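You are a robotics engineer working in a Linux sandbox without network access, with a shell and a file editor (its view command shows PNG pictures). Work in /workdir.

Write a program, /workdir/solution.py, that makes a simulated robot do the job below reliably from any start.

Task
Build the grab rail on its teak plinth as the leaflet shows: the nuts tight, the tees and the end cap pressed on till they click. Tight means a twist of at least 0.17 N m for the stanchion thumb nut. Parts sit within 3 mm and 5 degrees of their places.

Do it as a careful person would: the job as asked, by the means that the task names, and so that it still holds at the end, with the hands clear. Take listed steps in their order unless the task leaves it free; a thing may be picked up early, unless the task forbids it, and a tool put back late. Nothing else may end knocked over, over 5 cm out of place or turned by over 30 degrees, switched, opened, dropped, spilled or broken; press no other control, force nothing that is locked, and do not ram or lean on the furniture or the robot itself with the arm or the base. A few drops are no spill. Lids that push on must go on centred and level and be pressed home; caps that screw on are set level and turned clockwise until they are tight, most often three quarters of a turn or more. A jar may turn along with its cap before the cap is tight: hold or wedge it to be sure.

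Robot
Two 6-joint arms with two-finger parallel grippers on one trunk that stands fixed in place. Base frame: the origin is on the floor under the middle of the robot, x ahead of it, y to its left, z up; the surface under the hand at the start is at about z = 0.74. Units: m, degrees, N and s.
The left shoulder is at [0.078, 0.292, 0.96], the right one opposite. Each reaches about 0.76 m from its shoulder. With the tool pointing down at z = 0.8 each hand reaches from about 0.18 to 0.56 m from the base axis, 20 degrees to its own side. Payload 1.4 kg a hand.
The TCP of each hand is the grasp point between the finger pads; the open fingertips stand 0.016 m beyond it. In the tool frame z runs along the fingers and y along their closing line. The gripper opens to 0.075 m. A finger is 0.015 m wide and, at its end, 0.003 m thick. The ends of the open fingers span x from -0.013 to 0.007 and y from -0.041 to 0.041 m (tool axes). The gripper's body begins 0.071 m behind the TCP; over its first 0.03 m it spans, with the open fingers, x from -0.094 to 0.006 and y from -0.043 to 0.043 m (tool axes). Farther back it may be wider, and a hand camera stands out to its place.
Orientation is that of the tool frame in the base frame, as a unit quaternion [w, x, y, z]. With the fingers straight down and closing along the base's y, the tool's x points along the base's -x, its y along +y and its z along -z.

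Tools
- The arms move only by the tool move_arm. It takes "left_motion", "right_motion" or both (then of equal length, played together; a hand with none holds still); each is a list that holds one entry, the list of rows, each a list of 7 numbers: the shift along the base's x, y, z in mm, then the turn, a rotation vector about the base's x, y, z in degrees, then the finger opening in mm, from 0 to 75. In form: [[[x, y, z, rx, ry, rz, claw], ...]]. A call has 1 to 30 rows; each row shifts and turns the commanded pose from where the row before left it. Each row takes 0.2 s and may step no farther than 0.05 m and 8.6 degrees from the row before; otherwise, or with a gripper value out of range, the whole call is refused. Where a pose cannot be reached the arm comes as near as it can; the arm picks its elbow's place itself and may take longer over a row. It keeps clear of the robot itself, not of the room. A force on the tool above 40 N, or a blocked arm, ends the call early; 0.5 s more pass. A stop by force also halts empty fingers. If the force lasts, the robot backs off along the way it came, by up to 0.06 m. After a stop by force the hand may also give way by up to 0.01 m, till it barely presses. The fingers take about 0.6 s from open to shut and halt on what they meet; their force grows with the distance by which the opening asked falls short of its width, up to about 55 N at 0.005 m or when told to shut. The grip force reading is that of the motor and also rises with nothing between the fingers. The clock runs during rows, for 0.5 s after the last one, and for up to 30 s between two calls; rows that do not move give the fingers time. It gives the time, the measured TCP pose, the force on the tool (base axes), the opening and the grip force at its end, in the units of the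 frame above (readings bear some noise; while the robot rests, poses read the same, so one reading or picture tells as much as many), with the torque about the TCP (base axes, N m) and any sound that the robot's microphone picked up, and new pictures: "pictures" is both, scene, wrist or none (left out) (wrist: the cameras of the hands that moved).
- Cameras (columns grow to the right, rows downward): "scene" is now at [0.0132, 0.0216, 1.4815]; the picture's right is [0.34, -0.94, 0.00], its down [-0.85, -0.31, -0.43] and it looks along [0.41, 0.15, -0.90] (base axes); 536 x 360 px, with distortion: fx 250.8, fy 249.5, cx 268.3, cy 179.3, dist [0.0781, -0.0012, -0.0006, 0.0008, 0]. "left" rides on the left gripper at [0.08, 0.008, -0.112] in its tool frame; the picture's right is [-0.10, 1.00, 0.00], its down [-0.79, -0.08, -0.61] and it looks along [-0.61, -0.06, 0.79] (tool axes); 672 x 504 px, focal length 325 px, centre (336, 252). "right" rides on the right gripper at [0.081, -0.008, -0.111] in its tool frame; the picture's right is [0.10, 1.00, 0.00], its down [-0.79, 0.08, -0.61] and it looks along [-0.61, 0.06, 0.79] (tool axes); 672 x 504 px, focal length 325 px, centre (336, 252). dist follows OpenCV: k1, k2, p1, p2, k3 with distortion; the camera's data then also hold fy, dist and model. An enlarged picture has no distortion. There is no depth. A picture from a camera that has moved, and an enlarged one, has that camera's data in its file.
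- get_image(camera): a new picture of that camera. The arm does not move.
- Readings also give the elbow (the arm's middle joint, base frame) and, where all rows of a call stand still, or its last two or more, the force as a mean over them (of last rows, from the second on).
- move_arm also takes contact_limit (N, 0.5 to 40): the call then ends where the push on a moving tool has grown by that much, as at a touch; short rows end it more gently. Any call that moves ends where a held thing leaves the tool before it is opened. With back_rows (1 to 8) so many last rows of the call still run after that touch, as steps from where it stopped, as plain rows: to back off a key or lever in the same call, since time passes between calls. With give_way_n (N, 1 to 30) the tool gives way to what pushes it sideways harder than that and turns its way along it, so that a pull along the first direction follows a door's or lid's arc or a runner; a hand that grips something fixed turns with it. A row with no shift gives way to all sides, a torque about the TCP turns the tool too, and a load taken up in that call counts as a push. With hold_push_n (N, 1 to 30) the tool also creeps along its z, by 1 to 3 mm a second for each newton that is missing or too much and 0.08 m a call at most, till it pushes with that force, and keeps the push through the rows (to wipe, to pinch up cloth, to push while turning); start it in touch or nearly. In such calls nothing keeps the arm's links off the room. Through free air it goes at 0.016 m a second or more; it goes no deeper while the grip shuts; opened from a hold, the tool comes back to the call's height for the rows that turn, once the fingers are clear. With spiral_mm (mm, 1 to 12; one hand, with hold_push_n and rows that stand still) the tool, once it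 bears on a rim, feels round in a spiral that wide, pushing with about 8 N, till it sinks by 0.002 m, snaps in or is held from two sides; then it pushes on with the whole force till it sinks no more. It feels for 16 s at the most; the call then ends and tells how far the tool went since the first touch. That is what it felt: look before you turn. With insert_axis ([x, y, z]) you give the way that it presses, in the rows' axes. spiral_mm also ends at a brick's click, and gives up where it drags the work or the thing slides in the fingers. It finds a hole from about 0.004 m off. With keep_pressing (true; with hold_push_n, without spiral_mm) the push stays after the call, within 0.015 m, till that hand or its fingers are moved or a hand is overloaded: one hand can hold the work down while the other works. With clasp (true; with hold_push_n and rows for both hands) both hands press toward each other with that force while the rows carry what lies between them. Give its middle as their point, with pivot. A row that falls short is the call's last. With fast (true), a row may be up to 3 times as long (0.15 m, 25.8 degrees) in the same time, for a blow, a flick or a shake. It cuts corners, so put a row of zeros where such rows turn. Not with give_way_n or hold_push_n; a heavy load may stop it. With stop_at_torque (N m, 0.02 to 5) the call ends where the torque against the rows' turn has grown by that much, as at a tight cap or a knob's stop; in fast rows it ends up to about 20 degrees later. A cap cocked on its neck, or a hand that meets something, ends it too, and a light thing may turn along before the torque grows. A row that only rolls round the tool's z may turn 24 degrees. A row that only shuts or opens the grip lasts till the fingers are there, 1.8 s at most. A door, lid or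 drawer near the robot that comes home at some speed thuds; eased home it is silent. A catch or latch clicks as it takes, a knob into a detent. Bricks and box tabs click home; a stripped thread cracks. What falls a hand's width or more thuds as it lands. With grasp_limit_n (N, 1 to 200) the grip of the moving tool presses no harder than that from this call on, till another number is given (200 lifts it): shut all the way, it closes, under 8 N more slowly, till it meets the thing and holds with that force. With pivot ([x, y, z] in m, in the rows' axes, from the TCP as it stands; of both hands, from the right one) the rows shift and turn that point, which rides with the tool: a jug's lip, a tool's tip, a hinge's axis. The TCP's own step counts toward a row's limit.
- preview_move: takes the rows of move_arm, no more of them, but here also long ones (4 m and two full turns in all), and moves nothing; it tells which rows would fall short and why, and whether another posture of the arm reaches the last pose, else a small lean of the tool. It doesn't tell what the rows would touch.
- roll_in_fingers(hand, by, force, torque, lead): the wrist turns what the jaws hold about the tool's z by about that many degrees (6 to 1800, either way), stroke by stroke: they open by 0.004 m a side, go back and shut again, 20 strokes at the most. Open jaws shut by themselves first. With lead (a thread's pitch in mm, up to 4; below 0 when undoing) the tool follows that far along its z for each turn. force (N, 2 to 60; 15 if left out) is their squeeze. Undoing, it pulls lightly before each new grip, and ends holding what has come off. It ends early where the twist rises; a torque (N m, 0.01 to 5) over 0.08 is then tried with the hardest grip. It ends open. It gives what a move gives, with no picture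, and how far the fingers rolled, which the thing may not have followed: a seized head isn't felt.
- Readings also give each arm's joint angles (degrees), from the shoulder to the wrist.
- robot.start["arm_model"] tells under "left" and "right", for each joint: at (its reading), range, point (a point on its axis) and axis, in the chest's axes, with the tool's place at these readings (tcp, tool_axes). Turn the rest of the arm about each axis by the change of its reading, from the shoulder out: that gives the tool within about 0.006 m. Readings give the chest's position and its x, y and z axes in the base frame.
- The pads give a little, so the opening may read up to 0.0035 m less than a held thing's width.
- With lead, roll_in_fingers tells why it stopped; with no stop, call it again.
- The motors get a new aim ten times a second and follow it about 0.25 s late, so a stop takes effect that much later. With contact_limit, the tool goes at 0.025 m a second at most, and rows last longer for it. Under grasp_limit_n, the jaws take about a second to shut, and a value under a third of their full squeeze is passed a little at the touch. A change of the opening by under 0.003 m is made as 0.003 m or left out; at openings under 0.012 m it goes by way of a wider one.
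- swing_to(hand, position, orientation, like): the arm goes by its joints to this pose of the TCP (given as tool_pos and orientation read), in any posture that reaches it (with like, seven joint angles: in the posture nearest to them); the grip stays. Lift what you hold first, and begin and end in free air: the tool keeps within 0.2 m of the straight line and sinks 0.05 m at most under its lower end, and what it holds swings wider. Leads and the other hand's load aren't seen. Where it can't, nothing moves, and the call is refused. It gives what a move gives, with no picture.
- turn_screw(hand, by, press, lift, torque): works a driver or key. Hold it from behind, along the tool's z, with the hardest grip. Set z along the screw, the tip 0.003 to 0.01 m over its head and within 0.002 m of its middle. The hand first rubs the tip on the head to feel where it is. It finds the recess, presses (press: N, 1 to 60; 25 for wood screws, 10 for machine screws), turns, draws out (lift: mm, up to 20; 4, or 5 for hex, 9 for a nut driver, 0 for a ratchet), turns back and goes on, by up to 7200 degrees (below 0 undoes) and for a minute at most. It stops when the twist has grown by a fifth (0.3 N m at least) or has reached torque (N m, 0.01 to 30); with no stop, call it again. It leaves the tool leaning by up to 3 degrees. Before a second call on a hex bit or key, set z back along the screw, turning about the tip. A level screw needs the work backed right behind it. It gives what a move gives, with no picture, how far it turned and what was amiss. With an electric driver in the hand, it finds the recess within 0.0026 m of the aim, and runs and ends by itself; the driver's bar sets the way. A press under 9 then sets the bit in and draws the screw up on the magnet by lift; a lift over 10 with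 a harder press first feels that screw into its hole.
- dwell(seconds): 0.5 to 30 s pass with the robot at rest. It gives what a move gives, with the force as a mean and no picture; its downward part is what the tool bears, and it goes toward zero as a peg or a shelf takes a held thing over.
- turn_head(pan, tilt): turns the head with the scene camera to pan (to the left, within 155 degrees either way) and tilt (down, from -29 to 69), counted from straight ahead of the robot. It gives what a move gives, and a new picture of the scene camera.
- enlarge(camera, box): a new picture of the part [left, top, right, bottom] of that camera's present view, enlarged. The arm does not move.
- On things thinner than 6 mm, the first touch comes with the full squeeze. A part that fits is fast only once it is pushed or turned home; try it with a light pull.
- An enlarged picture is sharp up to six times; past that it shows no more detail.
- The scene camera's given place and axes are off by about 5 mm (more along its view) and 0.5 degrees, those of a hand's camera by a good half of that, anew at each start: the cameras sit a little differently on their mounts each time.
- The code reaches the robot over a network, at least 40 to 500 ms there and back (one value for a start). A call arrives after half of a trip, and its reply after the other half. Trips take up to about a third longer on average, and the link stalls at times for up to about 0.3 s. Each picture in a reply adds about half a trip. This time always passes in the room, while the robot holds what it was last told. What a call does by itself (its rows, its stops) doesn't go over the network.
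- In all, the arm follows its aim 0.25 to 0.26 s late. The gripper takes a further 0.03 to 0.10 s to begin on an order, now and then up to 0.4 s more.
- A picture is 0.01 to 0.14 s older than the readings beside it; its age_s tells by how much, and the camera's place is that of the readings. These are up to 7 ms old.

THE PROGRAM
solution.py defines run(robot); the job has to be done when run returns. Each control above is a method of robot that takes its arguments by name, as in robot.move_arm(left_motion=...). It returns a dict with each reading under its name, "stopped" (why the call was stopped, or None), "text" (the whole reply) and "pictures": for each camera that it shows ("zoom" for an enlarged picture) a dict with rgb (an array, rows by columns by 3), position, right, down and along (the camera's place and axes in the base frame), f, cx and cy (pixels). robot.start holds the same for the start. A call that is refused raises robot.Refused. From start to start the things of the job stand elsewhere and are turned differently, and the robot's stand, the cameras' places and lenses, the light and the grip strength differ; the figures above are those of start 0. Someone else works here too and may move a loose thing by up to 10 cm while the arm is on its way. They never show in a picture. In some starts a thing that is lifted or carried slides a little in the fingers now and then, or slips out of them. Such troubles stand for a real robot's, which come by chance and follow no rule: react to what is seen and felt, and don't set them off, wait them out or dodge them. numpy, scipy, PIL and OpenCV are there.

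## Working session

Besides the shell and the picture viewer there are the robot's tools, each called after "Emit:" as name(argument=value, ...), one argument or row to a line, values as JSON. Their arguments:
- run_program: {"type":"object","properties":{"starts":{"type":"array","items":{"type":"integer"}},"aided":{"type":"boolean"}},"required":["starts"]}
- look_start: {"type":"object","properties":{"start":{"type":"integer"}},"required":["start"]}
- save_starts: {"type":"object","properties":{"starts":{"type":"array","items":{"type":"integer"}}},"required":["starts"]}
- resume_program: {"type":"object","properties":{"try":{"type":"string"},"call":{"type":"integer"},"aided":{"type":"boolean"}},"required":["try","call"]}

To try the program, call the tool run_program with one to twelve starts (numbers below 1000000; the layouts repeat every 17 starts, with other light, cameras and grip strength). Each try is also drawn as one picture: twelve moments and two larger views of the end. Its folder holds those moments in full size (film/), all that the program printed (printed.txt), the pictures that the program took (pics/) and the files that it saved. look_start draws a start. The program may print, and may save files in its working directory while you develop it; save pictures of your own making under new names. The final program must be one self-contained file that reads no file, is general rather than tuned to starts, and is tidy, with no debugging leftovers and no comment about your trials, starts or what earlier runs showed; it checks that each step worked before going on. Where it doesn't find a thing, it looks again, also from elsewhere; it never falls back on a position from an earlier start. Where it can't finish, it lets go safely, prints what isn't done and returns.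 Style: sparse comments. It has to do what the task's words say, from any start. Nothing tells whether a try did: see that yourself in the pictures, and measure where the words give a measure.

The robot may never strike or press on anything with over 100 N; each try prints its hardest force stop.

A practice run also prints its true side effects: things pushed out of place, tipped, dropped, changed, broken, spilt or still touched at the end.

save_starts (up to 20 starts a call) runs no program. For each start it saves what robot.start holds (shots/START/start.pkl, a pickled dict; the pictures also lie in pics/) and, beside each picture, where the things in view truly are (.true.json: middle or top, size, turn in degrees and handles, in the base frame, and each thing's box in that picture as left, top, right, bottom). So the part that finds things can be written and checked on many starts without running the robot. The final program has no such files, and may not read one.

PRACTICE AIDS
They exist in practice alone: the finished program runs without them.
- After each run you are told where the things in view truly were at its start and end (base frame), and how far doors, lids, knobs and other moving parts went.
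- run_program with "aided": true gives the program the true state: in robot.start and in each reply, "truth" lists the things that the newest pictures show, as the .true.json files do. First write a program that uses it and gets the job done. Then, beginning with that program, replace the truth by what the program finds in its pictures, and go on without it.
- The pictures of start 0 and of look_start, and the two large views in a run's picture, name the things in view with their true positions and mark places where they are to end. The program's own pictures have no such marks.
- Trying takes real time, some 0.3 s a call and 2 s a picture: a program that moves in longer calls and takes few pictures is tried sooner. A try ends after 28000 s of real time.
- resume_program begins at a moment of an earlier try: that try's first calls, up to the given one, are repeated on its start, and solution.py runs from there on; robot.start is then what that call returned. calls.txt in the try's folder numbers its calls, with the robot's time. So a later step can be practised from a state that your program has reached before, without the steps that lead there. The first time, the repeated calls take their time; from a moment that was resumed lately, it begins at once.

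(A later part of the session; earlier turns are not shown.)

```bash
cd /workdir; cat src/e_world.py src/g_hands.py
```

```text
# ---------------------------------------------------------------- the things and the room

class Kind:
    """A sort of thing: the ways it can lie, and where fingers may pinch it.

    rests: (pose on a level top, period of its turn there), the handiest last; tumbles: the same, as after a fall.
    pinches: (point, axis, width, place between the fingers); the fingers close along that axis or, on a round thing, across it."""

    def __init__(self, name, shape, rests, pinches=(), round_=False, tumbles=(), squeeze=200, bias=0.15, weight=0.0):
        self.name, self.shape, self.usual, self.rests, self.pinches = name, shape, rests, [*tumbles, *rests], pinches
        self.round, self.squeeze, self.bias, self.weight = round_, squeeze, bias, weight


def lying(height, axis, degrees):
    return shift(z=height * MM) @ turn(axis, degrees)


FLAT = np.eye(4)
KINDS = {kind.name: kind for kind in [
    Kind('plinth', PLINTH, [(FLAT, 180)]),
    Kind('rest', REST, [(FLAT, 180)]),
    Kind('leaflet', LEAFLET, [(FLAT, 180)]),
    Kind('pad', PAD, [(FLAT, 180)], [((x, 0, 4), EY, 42, (0, 13)) for x in (0, -14, 14, -28, 28)]),
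    Kind('stanchion', STANCHION, [(FLAT, 180)], [((0, 0, 48), EZ, 22, (-2, 2))], True, [(lying(19.3, EX, 97.5), 360)]),
    Kind('nut', NUT, [(FLAT, 0)], [((0, 0, h), EZ, 24.6, (0, z)) for h, z in ((9, 8.5), (9, 11.5), (11, 13))], True,
         [(lying(14, EY, 180), 0), (lying(12.45, EY, 90), 360)], bias=1.5),
    Kind('tee', TEE, [(lying(15, EY, 90), 360), (lying(35, EY, 0), 180)], [((0, 0, 0), EY, 40, (-3, 3)), ((0, 0, -10), EZ, 50, (-3, 3))], False,
         [(lying(20, EX, 90), 360)]),
    Kind('cap', CAP, [(FLAT, 0)], [((0, 0, 9), EZ, 29, (-1, 10))], True, [(lying(25.3, EY, 180), 0), (lying(14.5, EY, 90), 360)], 40),
    Kind('grip', GRIP, [(lying(16, EY, 0), 180)], [((0, y, 0), EY, 32, (-2, 5)) for y in (-25, -12, -36, 0, 12, 25, 36)], True, squeeze=20),
    Kind('tube', TUBE, [(lying(12.5, EX, 0.7), 360)], [((0, y, 0), EY, 22, (-2, 7)) for y in (-112, -100, -124, -88, -136, -76, -64)], True,
         bias=0.5, weight=3.7),
]}


class Thing:
    """A thing on the table, in a hand (grip: its pose in the tool frame) or on the plinth (seat: its pose there)."""

    def __init__(self, name, T):
        self.name, self.kind, self.shape = name, KINDS[name], KINDS[name].shape
        self.pose, self.origin, self.grip, self.seat, self.share = T, T, None, None, 0.0

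    @property
    def middle(self):
        return apply(self.pose, self.shape.middle)


class Grasp:
    """A tool pose in a thing's frame; drawn back by over, the fingertips are clear of the thing."""

    def __init__(self, tool, width, cost, over=0.0):
        self.tool, self.width, self.cost, self.over = tool, width, cost, over
        self.opening = min(75, width + 15)


def pointing(closing, pitch=0.0):
    """Tool orientation with the fingers closing along a level line; pitch leans the hand toward its camera's side."""
    return turn(EZ, heading(closing) - 90) @ turn(EY, 180 - pitch)


def grasps(kind, T):
    """The ways to pinch a thing that lies at T. The fingers close level, or rolled a little about a lying round thing."""
    floor, top = np.sort(apply(T, kind.shape.points)[:, 2])[[0, -1]]
    found = []
    for rank, (point, axis, width, (x, z)) in enumerate(kind.pinches):
        axis = T[:3, :3] @ axis
        if kind.round and abs(axis[2]) > 0.95:
            lines = [(rot(EZ * a * DEG) @ EY, 0) for a in range(0, 360, 10)]
        elif abs(axis[2]) > 0.3:
            lines = []
        elif kind.round:
            lines = [(side * np.cross(axis, EZ), roll) for side in SIDES for roll in range(-30, 31, 10)]
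        else:
            lines = [(side * axis, 0) for side in SIDES]
        for (line, roll), pitch in itertools.product(lines, (*range(-40, 41, 5), 44, 47, 50, 52, 54, 55.5)):
            tool = shift(*apply(T, np.multiply(point, MM))) @ turn(axis, roll) @ pointing(line, pitch) @ shift(-x * MM, 0, -z * MM)
            tool[2, 3] += max(0, floor + 1.0 * MM - apply(tool, FINGERTIPS)[:, 2].min())
            over = (top + 7 * MM - apply(tool, FINGERTIPS)[:, 2].min()) / -tool[2, 2]
            # With its camera behind it, a hand can push the tube farther.
            ahead = kind.name == 'tube' and tool[:3, 0] @ axis < 0
            found.append(Grasp(inv(T) @ tool, width, (pitch / 25) ** 2 + (roll / 15) ** 2 + kind.bias * rank + 8 * ahead, over))
    return found


def hand_parts(arm, claw):
    """The shapes of a hand and their poses in its tool frame."""
    return ([(shape, shift(y=side * claw / 2 * MM)) for shape, side in zip(FINGERS, SIDES)]
            + [(PALM, FLAT), (LENS, arm.mount)])


def link_points(points):
    """The middles of balls that cover an arm, whose forearm begins with a bracket that stands out from the elbow."""
    shoulder, elbow, knuckle = (points[..., k:k + 1, :] for k in (1, 2, 3))
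    side = np.cross(elbow - shoulder, knuckle - elbow)
    side /= np.linalg.norm(side, axis=-1, keepdims=True)
    out = np.cross(knuckle - elbow, side)
    bend = elbow + 0.057 * (knuckle - elbow) + 0.231 * out
    return np.concatenate([(shoulder + elbow) / 2, elbow, bend + 0.04 * out + np.array([[-25 * MM], [25 * MM]]) * side,
                           bend + (knuckle - bend) * np.linspace(0.2, 1, 5)[:, None], points[..., 4:6, :]], -2)


class World:
    def __init__(self, arms):
        self.arms, self.things, self.clutter, self.upset = arms, [], [], False
        self.corner = np.array([0.22, 0.34])
        # How far from where the head sees things the hands find them.
        self.skew = np.zeros(3)

    def all(self, name):
        return [thing for thing in self.things if thing.name == name]

    def one(self, name):
        if not self.all(name):
            raise Missing(f'no {name} is to be seen')
        return self.all(name)[0]

    @property
    def plinth(self):
        return self.one('plinth')

    def mounted(self):
        return [thing for thing in self.things if thing.seat is not None]

    def ways(self, kind):
        """The ways in which a thing may be lying."""
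        return kind.rests if self.upset else kind.usual

    def floor(self, point):
        """The height of the plinth or the table under a point."""
        x, y, _ = np.abs(apply(inv(self.plinth.pose), point))
        return TABLE + PLINTH_TOP * MM * (x < 72 * MM and y < 140 * MM)

    def settle(self):
        """Moves what is mounted with the plinth, and what is held with its hand."""
        for thing in self.mounted():
            thing.pose = self.plinth.pose @ thing.seat
        for arm in self.arms:
            if arm.load:
                arm.load.pose = arm.tool() @ arm.load.grip

    def obstacles(self, arm, skip=(), alone=False):
        """Shapes, poses and the room to leave round them."""
        self.settle()
        found = [(ROBOT_PLATE, FLAT, 6 * MM), (ROBOT_MAST, FLAT, 6 * MM), (STAIR, shift(*self.corner, TABLE), 12 * MM)]
        found += [(thing.shape, thing.pose, 10 * MM if thing.name == 'leaflet' else 0.0)
                  for thing in self.things if thing is not arm.load and thing not in skip]
        found += [(shape, shift(*self.skew), 3 * MM) for shape in self.clutter]
        for other in self.arms:
            if other is not arm and not alone:
                found += self.arm_shapes(other, other.q, other.claw)
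        return found

    def arm_shapes(self, arm, q, claw):
        tool, points = arm.true_chain(q)
        return ([(shape, tool @ T, 6 * MM) for shape, T in hand_parts(arm, claw)]
                + [(BALL, pose(point), 0.0) for point in link_points(points)])

    def clearance(self, arm, q, claw, obstacles, load=None, most=30 * MM):
        """For rows of joint angles, the least distance from the arm and its load (shape, grip) to anything; with no claw, fingers aside."""
        tool, points = arm.true_chain(np.atleast_2d(q))
        parts = (hand_parts(arm, 0)[2:] if claw is None else hand_parts(arm, claw)) + ([load] if load else [])
        skin = np.vstack([apply(T, shape.skin) for shape, T in parts])
        links = link_points(points)
        P = np.concatenate([skin @ tool[:, :3, :3].transpose(0, 2, 1) + tool[:, None, :3, 3], links], 1)
        radius = np.concatenate([np.full(len(shape.skin), 3 * MM if shape in (PALM, LENS) else 0) for shape, _ in parts]
                                + [np.full(links.shape[1], 48 * MM)])
        least = np.minimum(P[..., 2] - TABLE - radius, most)
        low, high = P.min(1), P.max(1)
        for shape, T, room in obstacles:
            corners = apply(T, box(*zip(shape.low / MM, shape.high / MM)))
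            a, b = corners.min(0) - room - most, corners.max(0) + room + most
            rows = np.flatnonzero(np.all((high > a - 48 * MM) & (low < b + 48 * MM), 1))
            row, column = np.nonzero(np.all((P[rows] + radius[:, None] > a) & (P[rows] - radius[:, None] < b), -1))
            if len(row):
                row = rows[row]
                near = apply(inv(T), P[row, column])
                distance = np.min([solid.distance(near) for solid in shape.solids], 0) - room - radius[column]
                least[row, column] = np.minimum(least[row, column], distance)
        # The robot keeps its hands off its own plate by the poses that it reads.
        read, skin = arm.chain(np.atleast_2d(q))[0], np.vstack([apply(arm.mount, LENS.points), PALM.skin[::3]])
        plate = ROBOT_PLATE.solids[0].distance(skin @ read[:, :3, :3].transpose(0, 2, 1) + read[:, None, :3, 3])
        return np.minimum(least.min(1), plate.min(1) - 4 * MM)

    def route(self, arm, goal, margin=14 * MM):
        """Joint waypoints to the goal that keep clear of everything, as low as that allows."""
        start, obstacles = arm.middle(), self.obstacles(arm)
        load = (arm.load.shape, arm.load.grip) if arm.load else None
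        claw = arm.width if arm.load else max(arm.claw, arm.width)
        ends = self.clearance(arm, [start, goal], claw, obstacles, load) - 1.5 * MM

        def raised(q, height):
            up = arm.solve(shift(z=height) @ arm.true_chain(q)[0])
            return np.clip(up if up[2] > 20 * DEG else q - np.eye(6)[1] * height / 0.6, arm.limits[0] + 4 * DEG, arm.limits[1] - 4 * DEG)

        def detours():
            yield []
            for height in np.array([25, 50, 75, 105, 140, 190]) * MM:
                level = max(arm.true_chain(q)[0][2, 3] for q in (start, goal))
                rise = [level + height - arm.true_chain(q)[0][2, 3] - 25 * MM for q in (start, goal)]
                yield [raised(q, h) for q, h in zip((start, goal), rise) if h > 5 * MM]
            random = np.random.default_rng(0)
            for trial in range(600):
                up = [raised(q, random.uniform(0, 0.1)) if trial % 3 else q + random.normal(size=6) * 6 * DEG for q in (start, goal)]
                via = (up[0] + up[1]) / 2 + (np.array([0, -12, -5, 0, 0, 0]) + random.normal(size=6) * (8 + trial / 15)) * DEG
                vias = [via] if trial % 2 else [np.r_[via[:5], q[5]] for q in up]
                yield [q for q in (up[0], *vias, up[1]) if arm.room(q) > 2]

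        for detour in detours():
            waypoints = [start, *detour, goal]
            if np.isnan(waypoints).any():
                continue
            path = np.vstack([start, arm.steps(waypoints, 14, 4)])
            run = np.r_[0, np.cumsum(np.linalg.norm(np.diff(arm.chain(path)[0][:, :3, 3], axis=0), axis=1))]
            need = np.minimum(margin, np.minimum(ends[0] + 0.2 * run, ends[1] + 0.2 * (run[-1] - run)))
            if all((self.clearance(arm, path[k::4], claw, obstacles, load) >= need[k::4]).all() for k in (2, 0, 1, 3) if len(path) > k):
                return waypoints[1:]
        if margin > 6 * MM:
            return self.route(arm, goal, 5 * MM)
        raise Failed(f'no clear way for the {arm.name} arm')


# ---------------------------------------------------------------- moving things

REACH = 0.715
PARK = np.array([0, -55, 138, 8, 90, 0]) * DEG


class Move:
    """An arm and a grasp that take a thing to a place."""

    def __init__(self, arm, grasp, place):
        self.arm, self.grasp, self.place = arm, grasp, place


def awkward(q):
    """The cost of a wrist that is wound far round, and of an arm that is folded so that its elbow stands out."""
    return (q[..., 5] / 3) ** 2 + (np.maximum(q[..., 2] - 135 * DEG, 0) / (20 * DEG)) ** 2


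def drawn_back(T, distance):
    return T @ shift(z=-distance)


class Hands(Body):
    def __init__(self, robot):
        super().__init__(robot)
        self.world = World(self.arms)
        self.sight, self.retrying, self.stretched = Sight(self, self.world), False, 17

    def other(self, arm):
        return self.right if arm is self.left else self.left

    def wake(self):
        """Folds both arms out of the scene camera's view; a hand that stands out to the side is lifted in over the stair rail."""
        for arm in self.arms:
            high = np.array([0, -35, 80, 0, 90, 0]) * DEG
            over = [arm.q + np.array([0, -18, 0, -25, 0, 0]) * DEG, np.r_[arm.q[0], high[1:]], high] if arm.q[0] < -10 * DEG else []
            self.follow(arm, over + [PARK])
            self.regain_step(arm)

    def travel(self, arm, q):
        if not arm.in_step:
            self.regain_step(arm)
        self.follow(arm, self.world.route(arm, q), rest=1)

    def park(self, arm, fold=0):
        q = PARK + np.array([0, 0, 0, fold, 0, 0]) * DEG
        if np.abs(arm.q - q).max() > 3 * DEG and not arm.busy:
            self.travel(arm, q)

    def lines(self, goals, length):
        """Joint paths on which the tools go straight, by at most that many mm a row."""
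        moves = {arm: gap(arm.tool(), T) for arm, T in goals.items()}
        count = max(math.ceil(max(norm(d[:3]) / (length * MM), norm(d[3:]) / (5 * DEG), 1)) for d in moves.values())
        paths = {arm: arm.solve(np.array([moved(arm.tool(), d * k / count) for k in range(1, count + 1)])) for arm, d in moves.items()}
        for arm, path in paths.items():
            if arm.room(path).min() < 0.5:
                raise Failed(f'the {arm.name} arm cannot reach')
        return paths

    def glide(self, arm, T, length=15):
        self.play({arm: arm.lead(self.lines({arm: T}, length)[arm])})

    def run_up(self, arm, T, way, again=False):
        """Comes to a pose along a way, with each joint on the side of its play on which going on will keep it.

        Done again, it makes up for the lag that the joints have shown so far."""
        q, behind = arm.solve(np.array([T, shift(*(-8 * MM * way)) @ T]))
        if arm.room(np.array([q, behind])).min() < 0.5:
            raise Failed(f'the {arm.name} arm cannot reach')
        if self.world.clearance(arm, q, None, [(shape, B, 0) for shape, B, _ in self.world.obstacles(arm)], most=0)[0] < -3 * MM:
            raise Failed(f'no room for the {arm.name} hand')
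        if not again:
            arm.sides, arm.lag, arm.run_ups = np.where(np.abs(q - behind) > 0.02 * DEG, np.sign(q - behind), 1), np.zeros(6), 0
        run = arm.sides * np.maximum(np.abs(q - behind), 0.6 * DEG)
        aim, back = arm.aims(q, arm.sides) + arm.lag, arm.aims(q - run, -arm.sides) + arm.lag
        first = np.linspace(arm.aim, back, 2 + int(norm(gap(arm.tool(), T)[:3]) / (12 * MM)))[1:]
        self.play({arm: np.vstack([first, back, aim - np.outer([0.9, 0.65, 0.4, 0.2, 0.07, 0], run)])})
        arm.motion, arm.run_ups = arm.sides.copy(), arm.run_ups + 1
        arm.lag = arm.lag + (q - arm.middle()) / (arm.run_ups + 0.4)
        lag_log(arm, 0)
        note('   run', arm.run_ups, gap(T, arm.tool())[:3] / MM, np.round((q - arm.middle()) * arm.sides / DEG * 100))

    def advance(self, arm, T, length=4):
        """Goes on after a run-up."""
        path, start = self.lines({arm: T}, length)[arm], arm.middle()
        path = np.vstack([path[:-1], (np.vstack([start, path])[-2] + 2 * path[-1]) / 3, path[-1]])
        aims = arm.aims(path, np.sign(path[-1] - start)) + arm.lag
        self.play({arm: np.where(np.abs(path[-1] - start) > 0.3 * DEG, aims, arm.aim + path - start)})

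    def strain(self, arm, T, force):
        """The aims at which the arm's soft joints press with a force, and without a twist, where the tool stands at T."""
        q = arm.solve(T)
        give = arm.jacobian(q, T[:3, 3])[:3].T @ force / STIFFNESS
        return arm.aims(q, np.clip(give / DEAD_BAND, -1, 1)) + give

    def set_claw(self, arm, opening, squeeze=200):
        arm.claw = opening
        self.play({arm: arm.aim[None]}, grasp_limit_n=squeeze)

    def rise(self, arm, height, along=EZ):
        """Lifts the hand, tipping it where the wrist has no more room."""
        q = arm.solve(shift(*(height * along)) @ arm.tool())
        if arm.room(q) > 1:
            self.glide(arm, shift(*(height * along)) @ arm.tool(), 12)
        elif not np.isnan(q).any():
            self.follow(arm, [np.clip(q, arm.limits[0] + 2 * DEG, arm.limits[1] - 2 * DEG)], length=12)
        else:
            self.follow(arm, [arm.middle() - np.array([0, height / 0.6, 0, 0, 0, 0])], length=12)

    def take_view(self, arm, views, obstacles):
        """Goes to the cheapest of the views (cost, target, tool orientation, height in the picture, distance) that it can."""
        for _, target, R, height, distance in sorted(views, key=lambda view: view[0]):
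            sight = arm.mount[:3, :3] @ np.array([0, -height, 1]) / math.hypot(height, 1)
            T = shift(*(target - R[:3, :3] @ (arm.mount[:3, 3] + distance * sight))) @ R
            q = arm.solve(T)
            if T[2, 3] > TABLE + 0.11 and arm.room(q) > 7 and self.world.clearance(arm, q, arm.claw, obstacles)[0] > 22 * MM:
                self.travel(arm, q)
                return True
        return False

    def overlook(self, arm, target, swing=0, pitch=5, lean=0):
        """Turns a hand's camera on a point from a quarter of a metre off, with the hand swung, pitched and leant about so far."""
        self.park(self.other(arm))
        bearing = heading(target - arm.points[0])
        views = [(2 * (1 - ease) + abs(tip) / 20 + abs(distance - 0.25) * 10, target,
                  turn(EZ, bearing + swing * ease) @ turn(EX, lean * ease) @ pointing(EY, pitch + tip), 0.38, distance)
                 for ease, tip, distance in itertools.product((1, 0.7, 0.4, 0), (0, -12, 12, -24, 24), (0.25, 0.22, 0.28))]
        return self.take_view(arm, views, self.world.obstacles(arm))

    def calibrate(self, arm):
        """Looks at the plinth from several sides to learn where the arm truly is."""
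        side = 1 if arm is self.left else -1
        for swing, pitch, lean in ((0, 5, 0), (60, 5, 0), (25, 30, -20), (-60, 5, 0), (-10, 15, 25)):
            if self.overlook(arm, apply(self.world.plinth.pose, (0, side * 30 * MM, PLINTH_TOP * MM)), side * swing, pitch, side * lean):
                view = self.look(arm)
                self.sight.fingers(arm, view)
                self.sight.plinth(arm, view, 35 * MM)
        if self.sight.calibrator.views[arm] < 3:
            raise Failed(f'the {arm.name} hand does not find the plinth')

    def within_reach(self, thing):
        """A thing's pose, drawn in if it seems to lie beyond the longest reach: so far out, places are known less well."""
        way = min((thing.middle - arm.points[0] for arm in self.arms), key=norm) * (1, 1, 0)
        return shift(*way * min(0, REACH / norm(way) - 1)) @ thing.pose

    def reaching(self, arm, T):
        """A tool pose, drawn in by a few mm if the arm is too short for it."""
        way = arm.points[0] - T[:3, 3]
        poses = np.array([shift(*way / norm(way) * k * MM) @ T for k in range(9)])
        return poses[np.argmax(arm.room(arm.solve(poses)) > 1.5)]

    def moves(self, thing, start, places, arms, lift=30 * MM * EZ, lean=70, level=False, accept=None):
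        """The best move of a thing from a pose to one of the places (pose, cost), where the tool may lean so far; or None."""
        found = grasps(thing.kind, start)
        if not found or not places:
            return None
        tools, costs = np.array([grasp.tool for grasp in found]), np.array([grasp.cost for grasp in found])
        above = np.array([drawn_back(grasp.tool, grasp.over + 14 * MM) for grasp in found])
        ends, prices = np.array([T for T, _ in places]), np.array([cost for _, cost in places])
        fair = ends[:, 2, :3] @ tools[:, :3, 2].T < -math.cos(lean * DEG)
        if level:
            fair &= np.abs(ends[:, 2, :3] @ tools[:, :3, 1].T) < np.abs(tools[:, :3, 1] @ start[2, :3]) + 0.1
        start = shift(z=max(0, TABLE - lowest(thing.shape, start))) @ start
        up, options, poses = shift(z=4 * MM), [], {}
        for arm in (arm for arm in arms if not arm.busy):
            taking = arm.solve(np.stack([up @ start @ tools, start @ above, shift(z=22 * MM) @ start @ tools], -3))
            ease = arm.room(taking, self.stretched).min(-1)
            p, g = np.nonzero(fair & (ease > 2))
            if len(g):
                T = ends[p] @ tools[g]
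                giving = arm.solve(np.stack([up @ T, drawn_back(T, 30 * MM), shift(*lift) @ T], -3))
                room = arm.room(giving).min(-1)
                cost = costs[g] + prices[p] + (10 / np.maximum(room, 1)) ** 1.5 + (8 / ease[g]) ** 1.5 + awkward(giving[:, 0]) + awkward(taking[g, 0])
                options += [(cost[k], arm, g[k], p[k], taking[g[k]], giving[k]) for k in np.flatnonzero(room > 4)]
                poses[arm] = self.world.obstacles(arm, [thing], alone=not self.other(arm).busy)
        options.sort(key=lambda option: option[0])
        known, accepted = {}, {}

        def clearance(arm, q, opening):
            key = arm, opening, np.round(q[0] / (0.7 * DEG)).tobytes()
            if key not in known:
                known[key] = self.world.clearance(arm, q, opening, poses[arm], most=8 * MM).min()
            return known[key]

        for margin, play in ((5.5, 15), (3.5, 15), (2, 15), (1.5, 8)):
            for _, arm, g, p, taking, giving in options:
                grasp = found[g]
                grasp.opening = min(75, grasp.width + play)
                if clearance(arm, taking, grasp.opening) < margin * MM:
                    continue
                if clearance(arm, giving, grasp.width + 8) < min(margin, 4) * MM:
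                    continue
                if accept and p not in accepted:
                    accepted[p] = accept(settled(thing.kind, places[p][0]))
                if accepted.get(p, True):
                    return Move(arm, grasp, places[p][0])
        return None

    def approach(self, arm, thing, grasp):
        """Brings the open hand over a thing and measures it; False if it is not where it was thought to be."""
        self.park(self.other(arm))
        obstacles = self.world.obstacles(arm)
        T = thing.pose @ grasp.tool
        arm.claw = max(grasp.opening, 50)
        views = [arm.solve(drawn_back(T, grasp.over + distance * MM)) for distance in (58, 43, 28, 14)]
        views = [q for q in views if arm.room(q) > 2]
        if not views:
            raise Failed(f'no place from which to look at the {thing.name}')
        self.travel(arm, views[int(np.argmax(self.world.clearance(arm, views, arm.claw, obstacles, most=20 * MM)))])
        before = thing.pose
        if not self.sight.loose(self.look_at(arm, thing, 28 * MM), thing, 22 * MM, anyhow=True):
            raise Missing(f'the {thing.name} is not where it was')
        change = gap(before @ grasp.tool, thing.pose @ grasp.tool)
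        return norm(change[:3]) < 6 * MM and norm(change[3:]) < 6 * DEG

    def pick(self, arm, thing, grasp):
        """Pinches a thing that the hand has approached, and lifts it a little."""
        arm.claw = grasp.opening
        T, over, thing.origin = self.reaching(arm, thing.pose @ grasp.tool), grasp.over, thing.pose
        self.run_up(arm, drawn_back(T, over), T[:3, 2])
        for _ in range(3):
            if not self.sight.loose(self.look_at(arm, thing), thing, 6 * MM):
                raise Missing(f'the {thing.name} is not where it was')
            T = self.reaching(arm, thing.pose @ grasp.tool)
            miss = norm(gap(arm.tool(), drawn_back(T, over))[:3])
            if miss > 2 * MM:
                self.run_up(arm, drawn_back(T, over), T[:3, 2], again=True)
            if miss < 5 * MM:
                break
        self.advance(arm, T, 5)
        note('pick', thing.name, gap(T, arm.tool())[:3] / MM, arm.force, arm.q / DEG)
        if norm(gap(arm.tool(), T)[:3]) > 2 * MM:
            self.run_up(arm, T, T[:3, 2], again=True)
            note('pick again', gap(T, arm.tool())[:3] / MM, arm.force)
        if norm(gap(arm.tool(), T)[:3]) > 4 * MM:
            raise Failed(f'the fingers do not get round the {thing.name}')
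        self.set_claw(arm, 0, thing.kind.squeeze)
        if abs(arm.width + 1 - grasp.width) > 4:
            raise Missing(f'the fingers did not close on the {thing.name}')
        grip = inv(arm.tool()) @ thing.pose
        pinch = inv(grasp.tool)
        grip[1, 3] = pinch[1, 3]
        arm.load, arm.way_out, arm.weight, arm.weight_at = thing, EZ, thing.kind.weight, apply(grip, thing.shape.middle)
        thing.grip, thing.seat, thing.share = grip, None, 0.8
        self.rise(arm, 22 * MM)
        self.check_load(arm)

    def check_load(self, arm):
        if not self.holds(arm):
            raise Missing(f'the {arm.load.name} has left the fingers')

    def holds(self, arm):
        return arm.load is not None and arm.width > arm.load.kind.pinches[0][2] - 6

    def release(self, arm, extra=9):
        thing, tool = arm.load, arm.tool()
        thing.pose, arm.load = tool @ thing.grip, None
        self.set_claw(arm, min(75, arm.width + extra + 1))

    def measure(self, arm, load=True):
        """Sees the plinth, and the thing in the hand, with that hand's camera."""
        view = self.look(arm)
        if not self.sight.plinth(arm, view):
            raise Missing('the plinth is not where it was')
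        if arm.load:
            self.check_load(arm)
            if load and not self.sight.held(arm, self.look_at(arm, arm.load) if arm.load.shape.radius < SMALL else view):
                raise Missing(f'the {arm.load.name} is not in the fingers as it should be')
        return view

    def seated(self, arm, thing, heights):
        """Measures the plinth and a thing on it, which may stand at these heights (mm) over its seat; gives its pose there, or None."""
        view = self.measure(arm)
        return self.sight.seated(self.look_at(arm, thing) if thing.shape.radius < SMALL else view, thing, [(0, 0, z) for z in heights])

    def tool_for(self, arm, seat, offset=(0, 0, 0)):
        """The tool pose that puts its load at a seat on the plinth, shifted by an offset in mm."""
        return self.world.plinth.pose @ shift(*np.multiply(offset, MM)) @ seat @ inv(arm.load.grip)

    def line_up(self, arm, seat, way, distance, points, measure=None, within=1.0 * MM):
        """Brings the held thing to a distance (mm) from its seat, back along a way, with its points in line with their places."""
        for attempt in range(4):
            self.run_up(arm, self.tool_for(arm, seat, way * distance), -self.world.plinth.pose[:3, :3] @ way, attempt > 0)
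            (measure or self.measure)(arm)
            error = apply(inv(self.world.plinth.pose) @ arm.load.pose, points) - apply(seat, points)
            note('line_up', attempt, error.ravel() / MM, gap(inv(self.world.plinth.pose) @ arm.load.pose, seat)[3:] / DEG)
            if np.linalg.norm(error - np.outer(error @ way, way), axis=1).max() < within * (1 + attempt / 3):
                break

    def height_over(self, arm, seat, way=EZ):
        self.world.settle()
        return ((inv(self.world.plinth.pose) @ arm.load.pose)[:3, 3] - seat[:3, 3]) @ way / MM

    def wiggle(self, arm, T, way, radius, pivot=None, push=0.0):
        """Moves the tool round a pose in a spiral, pushing against a way with so many N; about a pivot, the radius is an angle."""
        u = np.cross(way, EX if abs(way[0]) < 0.7 else EZ)
        s = np.linspace(0, 1, 26)
        ring = radius * np.sqrt(s) * np.exp(1j * 2 * math.pi * 3.2 * np.sqrt(s))
        offsets = [z.real * u + z.imag * np.cross(way, u) for z in (*ring, ring[-1] / 2, 0j)]
        moves = [shift(*offset) if pivot is None else pose(pivot, rot(offset)) @ pose(-pivot) for offset in offsets]
        give = arm.jacobian(arm.q, T[:3, 3])[:3].T @ way * -push / STIFFNESS
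        self.play({arm: arm.lead(arm.solve(np.array(moves) @ T)) + arm.lag + give})
```

```bash
cd /workdir; cat src/h_work.py src/j_job.py
```

```text
# ---------------------------------------------------------------- fetching and placing

class Work(Hands):
    def survey(self):
        """Looks over the table with both arms folded away; if things are missing, again with the hands held otherwise."""
        world = self.world
        for fold, pan in ((0, 0), (-45, 8)):
            for arm in self.arms:
                self.park(arm, fold)
            found = Survey(*scene_views(self.robot, pan, TILES), world)
            note('survey', [(thing.name, *(thing.middle / MM).round().astype(int).tolist()) for thing in found.things if thing.seat is None], found.corner / MM)
            plinth, mounted, self.plinth_from_head = found.things[0], world.mounted(), found.things[0].middle
            for thing in found.things:
                thing.pose = shift(*world.skew) @ thing.pose
            if not world.things or norm((plinth.middle - world.plinth.middle)[:2]) > 14 * MM:
                self.sight.calibrator.forget_place(plinth.pose, 6 if world.things else 3, 1)
            else:
                plinth = world.plinth
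            world.things = ([plinth] + mounted + [arm.load for arm in self.arms if arm.load]
                            + [thing for thing in found.things[1:] if thing.seat is None])
            world.corner, world.clutter = found.corner + world.skew[:2], found.clutter
            if all(len(world.all(name)) == looks[0] for name, looks in LOOKS.items()):
                break

    def attempt(self, step, *what, tries=6):
        """Does a step; after trouble, frees the hands, looks round and does it anew."""
        for done in range(tries):
            self.retrying = done > 0
            try:
                if done:
                    self.recover()
                return step(*what)
            except Exception as trouble:
                note_trouble(self, step, trouble)
                self.world.upset = True
                if done == tries - 1:
                    raise

    def recover(self):
        free = [arm for arm in self.arms if not arm.busy]
        for arm in free:
            if not arm.in_step:
                self.regain_step(arm)
            if not self.holds(arm):
                arm.load = None
                self.set_claw(arm, min(75, max(arm.claw, arm.width + 10)))
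            if arm.tool()[2, 3] < TABLE + 0.17:
                self.rise(arm, 42 * MM, arm.way_out if arm.load else -arm.tool()[:3, 2])
                arm.way_out = EZ
        if not self.right.busy:
            self.survey()
        for arm in free:
            if arm.load:
                self.put_away(arm)

    def spots(self, thing, toward):
        """Free places, on the table or the plinth, at which a thing may be put down: (pose, cost)."""
        world, reach = self.world, thing.shape.radius
        grid = [(x, y, TABLE) for x in np.arange(0.27, 0.6, 0.025) for y in world.corner[1] - np.arange(0.04, 0.8, 0.025)
                if min(x - world.corner[0], world.corner[1] - y) > reach + 15 * MM]
        points = np.vstack([grid, apply(world.plinth.pose, box((-20, 0, 20), (-20, 0, 20), (PLINTH_TOP,)))])
        free = np.full(len(points), np.inf)
        for shape, T, _ in world.obstacles(self.left, [thing], alone=True):
            for height in (4 * MM, 20 * MM):
                distance = np.min([solid.distance(apply(inv(T), points + height * EZ)) for solid in shape.solids[:1 if shape is PLINTH else None]], 0)
                free = np.minimum(free, np.where((points[:, 2] > TABLE) & (shape is PLINTH), np.inf, distance))
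        cost = (np.linalg.norm(points - thing.middle, axis=1) + np.linalg.norm(points - toward, axis=1)) / 0.2 + 0.04 / np.maximum(free - reach, MM)
        chosen = []
        for k in np.argsort(cost):
            if free[k] > reach + 12 * MM and all(norm(points[k] - points[i]) > 45 * MM for i in chosen):
                chosen.append(k)
        return [(points[k], cost[k]) for k in chosen[:16]]

    def put_down_places(self, thing, spots, rests, tipped=False):
        """Places (pose, cost) at these spots; a thing that is set down a little tipped rights itself."""
        places, tips = [], [(FLAT, 0)] + [(turn(axis, side * 12), 2.0) for axis in (EX, EY) for side in SIDES] * tipped
        for (point, cost), (rest, period), (tip, more) in itertools.product(spots, rests, tips):
            angles = range(0, 360, 20 if period or tipped else 60)
            places += [(T, cost + more) for T in laid(thing.shape, shift(z=-lowest(thing.shape, tip @ rest)) @ tip @ rest, point, angles)]
        return places

    def plan(self, thing, final, toward):
        """The next move toward the one that final(pose) gives, and whether it is that one itself."""
        start, rests, spots = self.within_reach(thing), thing.kind.rests, functools.cache(lambda: self.spots(thing, toward))

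        def relay(start, rest, accept=None):
            for first in range(0, len(spots()), 4):
                places = self.put_down_places(thing, spots()[first:first + 4], [rest], rest is not resting(thing.kind, start))
                if move := self.moves(thing, start, places, self.arms, level=True, accept=accept):
                    return move

        def handy(T):
            return relay(T, rests[-1], final)

        now = resting(thing.kind, start)
        between = rests[1] if now is rests[0] and len(rests) > 2 else now
        # An arm that is nearly stretched has no reach to spare for errors.
        for self.stretched in (30, 17):
            if move := final(start):
                return move, True
            if move := handy(start) or relay(start, between, handy) or between is not now and relay(start, now, lambda T: relay(T, between)):
                return move, False
        raise Failed(f'no way to take the {thing.name} to its place')

    def fetch(self, thing, final, toward, take=True):
        """Takes a thing into the hand as final(pose) asks, or only readies it: it is put elsewhere where one grasp will not do."""
        for _ in range(7):
            for _ in range(3):
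                move, direct = self.plan(thing, final, toward)
                if direct and not take:
                    return move
                if self.approach(move.arm, thing, move.grasp):
                    break
            self.pick(move.arm, thing, move.grasp)
            if direct:
                return move
            self.put_down(move.arm, move.place)
        raise Failed(f'the {thing.name} could not be taken up as it has to be')

    def put_down(self, arm, place):
        thing = arm.load
        self.travel(arm, arm.solve(shift(z=22 * MM) @ place @ inv(thing.grip)))
        self.check_load(arm)
        T = place @ inv(thing.grip)
        self.run_up(arm, shift(z=6 * MM) @ T, -EZ)
        self.advance(arm, shift(z=-2 * MM) @ T, 2)
        self.release(arm)
        thing.pose = settled(thing.kind, pose((*thing.pose[:2, 3], place[2, 3]), place[:3, :3]))
        self.withdraw(arm)

    def put_away(self, arm):
        """Lays down what a hand holds, in whatever way it may sit in the fingers."""
        thing = arm.load
        self.sight.held(arm, self.look_at(arm, thing))
        obstacles = self.world.obstacles(arm)
        places = self.put_down_places(thing, self.spots(thing, thing.middle), thing.kind.rests) + [(thing.origin, 6)]
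        tools = np.array([T @ inv(thing.grip) for T, _ in places])
        q = arm.solve(np.stack([shift(z=4 * MM) @ tools, shift(z=25 * MM) @ tools], 1))
        for k in np.argsort([cost for _, cost in places] + 6 * tools[:, 2, 2] + 20 / np.maximum(arm.room(q).min(-1), 1)):
            if arm.room(q[k]).min() > 3 and self.world.clearance(arm, q[k], arm.width + 10, obstacles).min() > 2 * MM:
                self.travel(arm, q[k, 1])
                try:
                    self.play({arm: arm.lead(self.lines({arm: shift(z=-6 * MM) @ tools[k]}, 3)[arm])}, contact_limit=6)
                except Stopped:
                    pass
                self.release(arm)
                self.regain_step(arm)
                self.withdraw(arm)
                return self.survey()
        raise Failed(f'no place to lay the {thing.name} down')

    def withdraw(self, arm, distance=40 * MM):
        self.rise(arm, distance, -arm.tool()[:3, 2])

    def bring(self, name, seats, way, distance, lean, arms=None, take=True):
        """Fetches the handiest loose thing of a sort and holds it some way (mm) off one of the seats; gives the arm and that seat."""
        world = self.world
        loose = [thing for thing in world.all(name) if thing.seat is None]
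        if not loose:
            raise Missing(f'no {name} is to be seen')
        side, goal = np.sign(seats[0][1, 3]), (world.plinth.pose @ seats[0])[:3, 3]
        thing = max(loose, key=lambda thing: side * thing.middle[1] + (norm(thing.middle - goal) < 50 * MM))

        def final(start):
            places = [(world.plinth.pose @ seat, 0) for seat in seats]
            return self.moves(thing, start, places, arms or self.arms, world.plinth.pose[:3, :3] @ way * distance * MM, lean)

        move = self.fetch(thing, final, goal, take)
        seat = min(seats, key=lambda T: norm(gap(world.plinth.pose @ T, move.place)))
        if take:
            self.travel(move.arm, move.arm.solve(self.tool_for(move.arm, seat, way * distance)))
            move.arm.way_out = world.plinth.pose[:3, :3] @ way
        return move.arm, seat

    def enter(self, arm, seat, way, drop, depth, points):
        """Brings the held thing onto what it meets that far (mm) from its seat, and makes sure that it has gone on by depth."""
        self.heard = ''
        self.measure(arm)
        for _ in range(5):
            self.line_up(arm, seat, way, drop + 4, points)
            self.advance(arm, self.tool_for(arm, seat, way * (drop - depth - 2)), 2.5)
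            self.measure(arm, load=False)
            note('ENTRY', arm.load.name, drop, '%.1f' % self.height_over(arm, seat, way), arm.force)
            if self.height_over(arm, seat, way) < drop - 0.7 * depth:
                return
            self.wiggle(arm, self.tool_for(arm, seat, way * (drop - depth)), way, 4.5 * MM)
            self.sight.calibrator.loosen(2, 1)
            self.measure(arm, load=False)
            note('WIGGLE', '%.1f' % self.height_over(arm, seat, way), arm.force)
            if self.height_over(arm, seat, way) < drop - 0.5 * depth:
                return
            self.rise(arm, 14 * MM, way)
            self.measure(arm)
        raise Failed(f'the {arm.load.name} does not go on')

    def press(self, poses, forces):
        """Pushes each hand, where it stands at its pose, with a growing share of its force (N) till something clicks."""
        last = {arm: arm.aim for arm in poses}
        try:
            for share in np.linspace(0.25, 1, 7):
                self.play({arm: np.linspace(arm.aim, self.strain(arm, T, share * forces[arm]), 5)[[1, 2, 3, 4, 4]] for arm, T in poses.items()})
                note('press', '%.2f' % share, [(arm.force, gap(T, arm.tool()) / UNITS) for arm, T in poses.items()], self.heard)
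                if 'snap' in self.heard or 'click' in self.heard:
                    return True
            return False
        finally:
            self.play({arm: np.linspace(arm.aim, last[arm], 8)[1:] for arm in poses})

    def let_go(self, arm, seat):
        thing = arm.load
        self.release(arm)
        thing.seat = seat
        self.sight.calibrator.loosen(2, 1)
        self.withdraw(arm)

    def leave(self, arm, seat, heights=(0,)):
        """Lets go of a thing at its seat, draws back and measures how it sits."""
        thing = arm.load
        self.let_go(arm, seat)
        for _ in range(3):
            T = self.seated(arm, thing, heights)
            note('LEFT', thing.name, T is not None and gap(seat, T) / UNITS)
            if T is not None:
                return thing
            self.rise(arm, 20 * MM)
        thing.seat = None
        raise Missing(f'the {thing.name} is not at its place')

    def adopt(self, name, seat, heights=(0,)):
        """After trouble, looks whether a thing has got to its seat all the same; gives that thing, or None."""
        world, arm = self.world, self.left if seat[1, 3] > 0 else self.right
        thing, arm.claw = Thing(name, world.plinth.pose @ seat), 75
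        if not self.retrying or not self.overlook(arm, thing.middle):
            return None
        near = [other for other in world.all(name) if norm(other.middle - thing.middle) < 25 * MM]
        world.things, thing.seat = [other for other in world.things if other not in near], seat
        T = self.seated(arm, thing, heights)
        note('ADOPT', name, T is not None and gap(seat, T) / UNITS)
        if T is None:
            world.things += [other for other in near if other.seat is None]
            return None
        thing.seat = shift(z=(T - seat)[2, 3] * (len(heights) > 1)) @ seat
        world.things.append(thing)
        world.settle()
        return thing


# ---------------------------------------------------------------- the steps of the leaflet

STUDS = box((50, -50), (0,), (0,))
NUT_START = 41.0


def turns(seat, axis, angles):
    return [seat @ turn(axis, angle) for angle in angles]


class Stanchions(Work):
    def make_room(self):
        """Slides the plinth away from the robot if the hands could not turn the near nuts."""
        world = self.world
        T = world.plinth.pose
        if apply(T, box((-50,), (-100, 100), (0,)))[:, 0].min() > 0.238:
            return
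        rest = world.one('rest')
        farthest = apply(rest.pose, REST.points)[:, 0].min() - PLINTH.high[0] + 40 * MM
        goal = pose((min(0.308, farthest), T[1, 3], TABLE))
        self.drag([goal, shift(-11 * MM) @ goal])
        self.survey()

    def drag(self, goals):
        """Takes the plinth by its far studs and slides it through these poses."""
        world, grips = self.world, {}
        for arm, side in zip(self.arms, SIDES):
            obstacles = world.obstacles(arm, [world.plinth])
            options = []
            for yaw, pitch in itertools.product(range(-30, 46, 15), (-10, 0, 10)):
                grip = shift(50 * MM, side * 100 * MM, 36 * MM) @ turn(EZ, -side * yaw) @ pointing(EY, pitch) @ shift(0, 0, -8 * MM)
                q = arm.solve(np.array([shift(z=z) @ T @ grip for T in (world.plinth.pose, *goals) for z in (0, 40 * MM)]))
                if arm.room(q).min() > 3:
                    room = world.clearance(arm, q[:2], 30, obstacles, most=15 * MM).min() / MM
                    options.append((room + min(arm.room(q).min(), 12) - abs(pitch) / 4 - abs(yaw) / 10, grip))
            if not options:
                raise Failed('the plinth is out of reach')
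            grips[arm] = max(options, key=lambda option: option[0])[1]
            arm.claw = 30
            self.travel(arm, arm.solve(shift(z=40 * MM) @ world.plinth.pose @ grips[arm]))
            self.measure(arm)
            self.run_up(arm, shift(z=22 * MM) @ world.plinth.pose @ grips[arm], -EZ)
            self.advance(arm, world.plinth.pose @ grips[arm])
        for arm in self.arms:
            self.set_claw(arm, 0)
        note('studs', [arm.width for arm in self.arms])
        if min(arm.width for arm in self.arms) < 2:
            raise Missing('the fingers missed a stud')
        for goal in goals:
            lag = np.zeros((2, 3))
            for _ in range(6):
                paths = self.lines({arm: shift(*more) @ goal @ grips[arm] for arm, more in zip(self.arms, lag)}, 4)
                self.play({arm: arm.lead(path) for arm, path in paths.items()})
                studs = np.array([arm.tool()[:3, 3] - (goal @ grips[arm])[:3, 3] for arm in self.arms]) * (1, 1, 0)
                note('drag', studs.ravel() / MM, [arm.force for arm in self.arms])
                if np.abs(studs[:, 0]).max() < 2.5 * MM:
                    break
                lag = np.clip(lag - np.clip(studs, -14 * MM, 14 * MM) * (1, 0, 0), -45 * MM, 45 * MM)
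        self.play({arm: arm.q[None] for arm in self.arms})
        world.plinth.pose = goals[-1]
        self.sight.calibrator.forget_place(goals[-1], 8, 3)
        for arm in self.arms:
            self.set_claw(arm, 30)
            self.rise(arm, 45 * MM)
            self.measure(arm)

    def lay(self, name, side):
        """Puts a pad or a stanchion over a pair of studs."""
        height = PLINTH_TOP if name == 'pad' else PAD_TOP
        drop, seat = STUD_TOP - height, shift(0, side * 100 * MM, height * MM)
        if self.adopt(name, seat):
            return
        arm, seat = self.bring(name, turns(seat, EZ, (0, 180)), EZ, drop + 20, 21)
        self.enter(arm, seat, EZ, drop, 6, STUDS)
        self.advance(arm, self.tool_for(arm, seat, (0, 0, -2)), 3)
        self.leave(arm, seat)

    def set_nut(self, seat):
        drop = STUD_TOP - NUT_START
        arm, seat = self.bring('nut', turns(seat, EZ, range(0, 360, 20)), EZ, drop + 20, 26)
        self.enter(arm, seat, EZ, drop, 5, np.zeros((1, 3)))
        return self.leave(arm, seat, (0, 3))

    def fasten(self, stud):
        seat = shift(*stud[:2], NUT_START * MM)
        nut = self.adopt('nut', seat, (0, 3, -3, -6)) or self.set_nut(seat)
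        try:
            self.screw(nut)
        except Exception:
            self.world.things.remove(nut)
            raise

    def set_tee(self, side):
        drop, seat = POST_TOP + 35 - RAIL_HEIGHT, shift(0, side * 100 * MM, RAIL_HEIGHT * MM)
        if any(thing.name == 'tee' and thing.seat[1, 3] * side > 0 for thing in self.world.mounted()):
            return
        if tee := self.adopt('tee', seat, (0, 4, 8, 12, 16)):
            tee.seat = seat if (tee.seat - seat)[2, 3] < 1.5 * MM else None
            if tee.seat is not None:
                return
        arm, seat = self.bring('tee', turns(seat, EZ, (0, 180)), EZ, drop + 20, 12)
        self.enter(arm, seat, EZ, drop, 6, box((0,), (-20, 20), (-35,)))
        self.advance(arm, self.tool_for(arm, seat, (0, 0, 4)), 2.5)
        if not self.press({arm: self.tool_for(arm, seat, (0, 0, 2))}, {arm: -38 * EZ}):
            raise Failed('a tee does not click')
        self.let_go(arm, seat)

    def nut_tool(self, nut, yaw, pitch):
        """The tool pose that pinches a nut on its stud, with the fingertips clear of the plate."""
        T = shift(*nut.seat[:3, 3]) @ shift(z=9 * MM) @ turn(EZ, yaw) @ pointing(EY, pitch) @ shift(MM, 0, -10 * MM)
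        T[2, 3] += nut.seat[2, 3] + (6 - pitch / 10) * MM - apply(T, FINGERTIPS)[:, 2].min()
        return self.world.plinth.pose @ T

    def stroke_window(self, nut):
        """The arm, its pitch and the first and last heading of the longest handy stroke."""
        yaws, options = np.arange(-180, 181, 3), []
        seat, nut.seat = nut.seat, shift(*nut.seat[:2, 3], PLATE_TOP * MM)
        for arm, pitch in itertools.product(self.arms, (-10, 0, 10, 20, 30)):
            tools = np.array([self.nut_tool(nut, yaw, pitch) for yaw in yaws])
            q = arm.solve(tools)
            good = (arm.room(q) > 3.5) & (arm.room(arm.solve(shift(z=32 * MM) @ tools)) > 1)
            if good.any():
                obstacles = self.world.obstacles(arm, [nut], alone=True)
                good[good] = self.world.clearance(arm, q[good], 31, obstacles, most=8 * MM) > 2 * MM
            for first, last in np.flatnonzero(np.diff(np.r_[0, good, 0])).reshape(-1, 2) - (0, 1):
                while last - first > 46:
                    first, last = (first + 1, last) if abs(q[first, 5]) > abs(q[last, 5]) else (first, last - 1)
                span = yaws[last] - yaws[first]
                stretch = max(0, 30 - arm.room(q[first:last + 1] * (1, 1, 1, 1, 1, 0)).min()) / 100
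                options.append((span * (1 - abs(pitch) / 80 - stretch), span, arm, pitch, yaws[last], yaws[first]))
        nut.seat = seat
        options = [option for option in options if option[1] > 24]
        if not options:
            raise Failed('no room to turn a nut')
        return max(options, key=lambda option: option[0])[2:]

    def screw(self, nut):
        """Runs a nut down its stud, stroke by stroke, till its twist rises."""
        arm, pitch, first, last = self.stroke_window(nut)
        note('window', arm.name, pitch, first, last)
        self.park(self.other(arm))
        arm.claw = 36
        self.travel(arm, arm.solve(shift(z=25 * MM) @ self.nut_tool(nut, first, pitch)))
        self.measure(arm)
        self.run_up(arm, shift(z=14 * MM) @ self.nut_tool(nut, first, pitch), -EZ)
        self.advance(arm, self.nut_tool(nut, first, pitch))
        trim, stops, turned_by = np.zeros(3), 0, (NUT_START - nut.seat[2, 3] / MM) * 360
        for stroke in itertools.count():
            yaws = np.linspace(first, last, math.ceil((first - last) / (13 if turned_by < 1900 else 7)) + 1)
            path = arm.solve(np.array([shift(*trim) @ self.nut_tool(nut, yaw, pitch) for yaw in yaws]))
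            try:
                self.play({arm: np.c_[np.vstack([arm.aim, arm.lead(path[1:])]), [0] * len(yaws)]}, fast=True,
                          grasp_limit_n=40 if turned_by < 2700 else 200, stop_at_torque=0.3)
                stops = 0
            except Stopped as stop:
                if 'torque' not in str(stop):
                    raise
                stops += 1
            if abs(arm.width - 24) > 4:
                raise Missing('the fingers did not close on the nut')
            yaw = heading((inv(self.world.plinth.pose) @ arm.tool())[:3, 1]) - 90
            turned_by += wrap(first - yaw - 90) + 90
            nut.seat = shift(*nut.seat[:2, 3], max(PLATE_TOP, NUT_START - turned_by / 360) * MM)
            note('stroke', stroke, '%.0f' % turned_by, 'tq %.2f' % arm.torque[2], 'w %.1f' % arm.width, stops, nut_truth(nut))
            if stops:
                self.set_claw(arm, 32)
                self.regain_step(arm)
                path = np.vstack([path[yaws > first - wrap(first - yaw - 90) - 91], arm.middle()])
            if stops >= (1 if turned_by > 1700 else 3) or turned_by > 3600:
                break
            self.play({arm: np.c_[np.vstack([arm.aim, arm.lead(path[-2::-1])]), [32] * len(path)]}, fast=True)
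            trim += 0.4 * gap(arm.tool(), self.nut_tool(nut, first, pitch))[:3]
            if stroke % 6 == 5:
                self.sight.plinth(arm, self.look(arm))
        self.set_claw(arm, 36)
        self.withdraw(arm)
        T = self.seated(arm, nut, (0, 3, 6))
        note('nut seat', T is not None and T[:3, 3] / MM)
        if not stops or T is None or T[2, 3] > (PLATE_TOP + 3.5) * MM:
            raise Failed('a nut is not tight')
```

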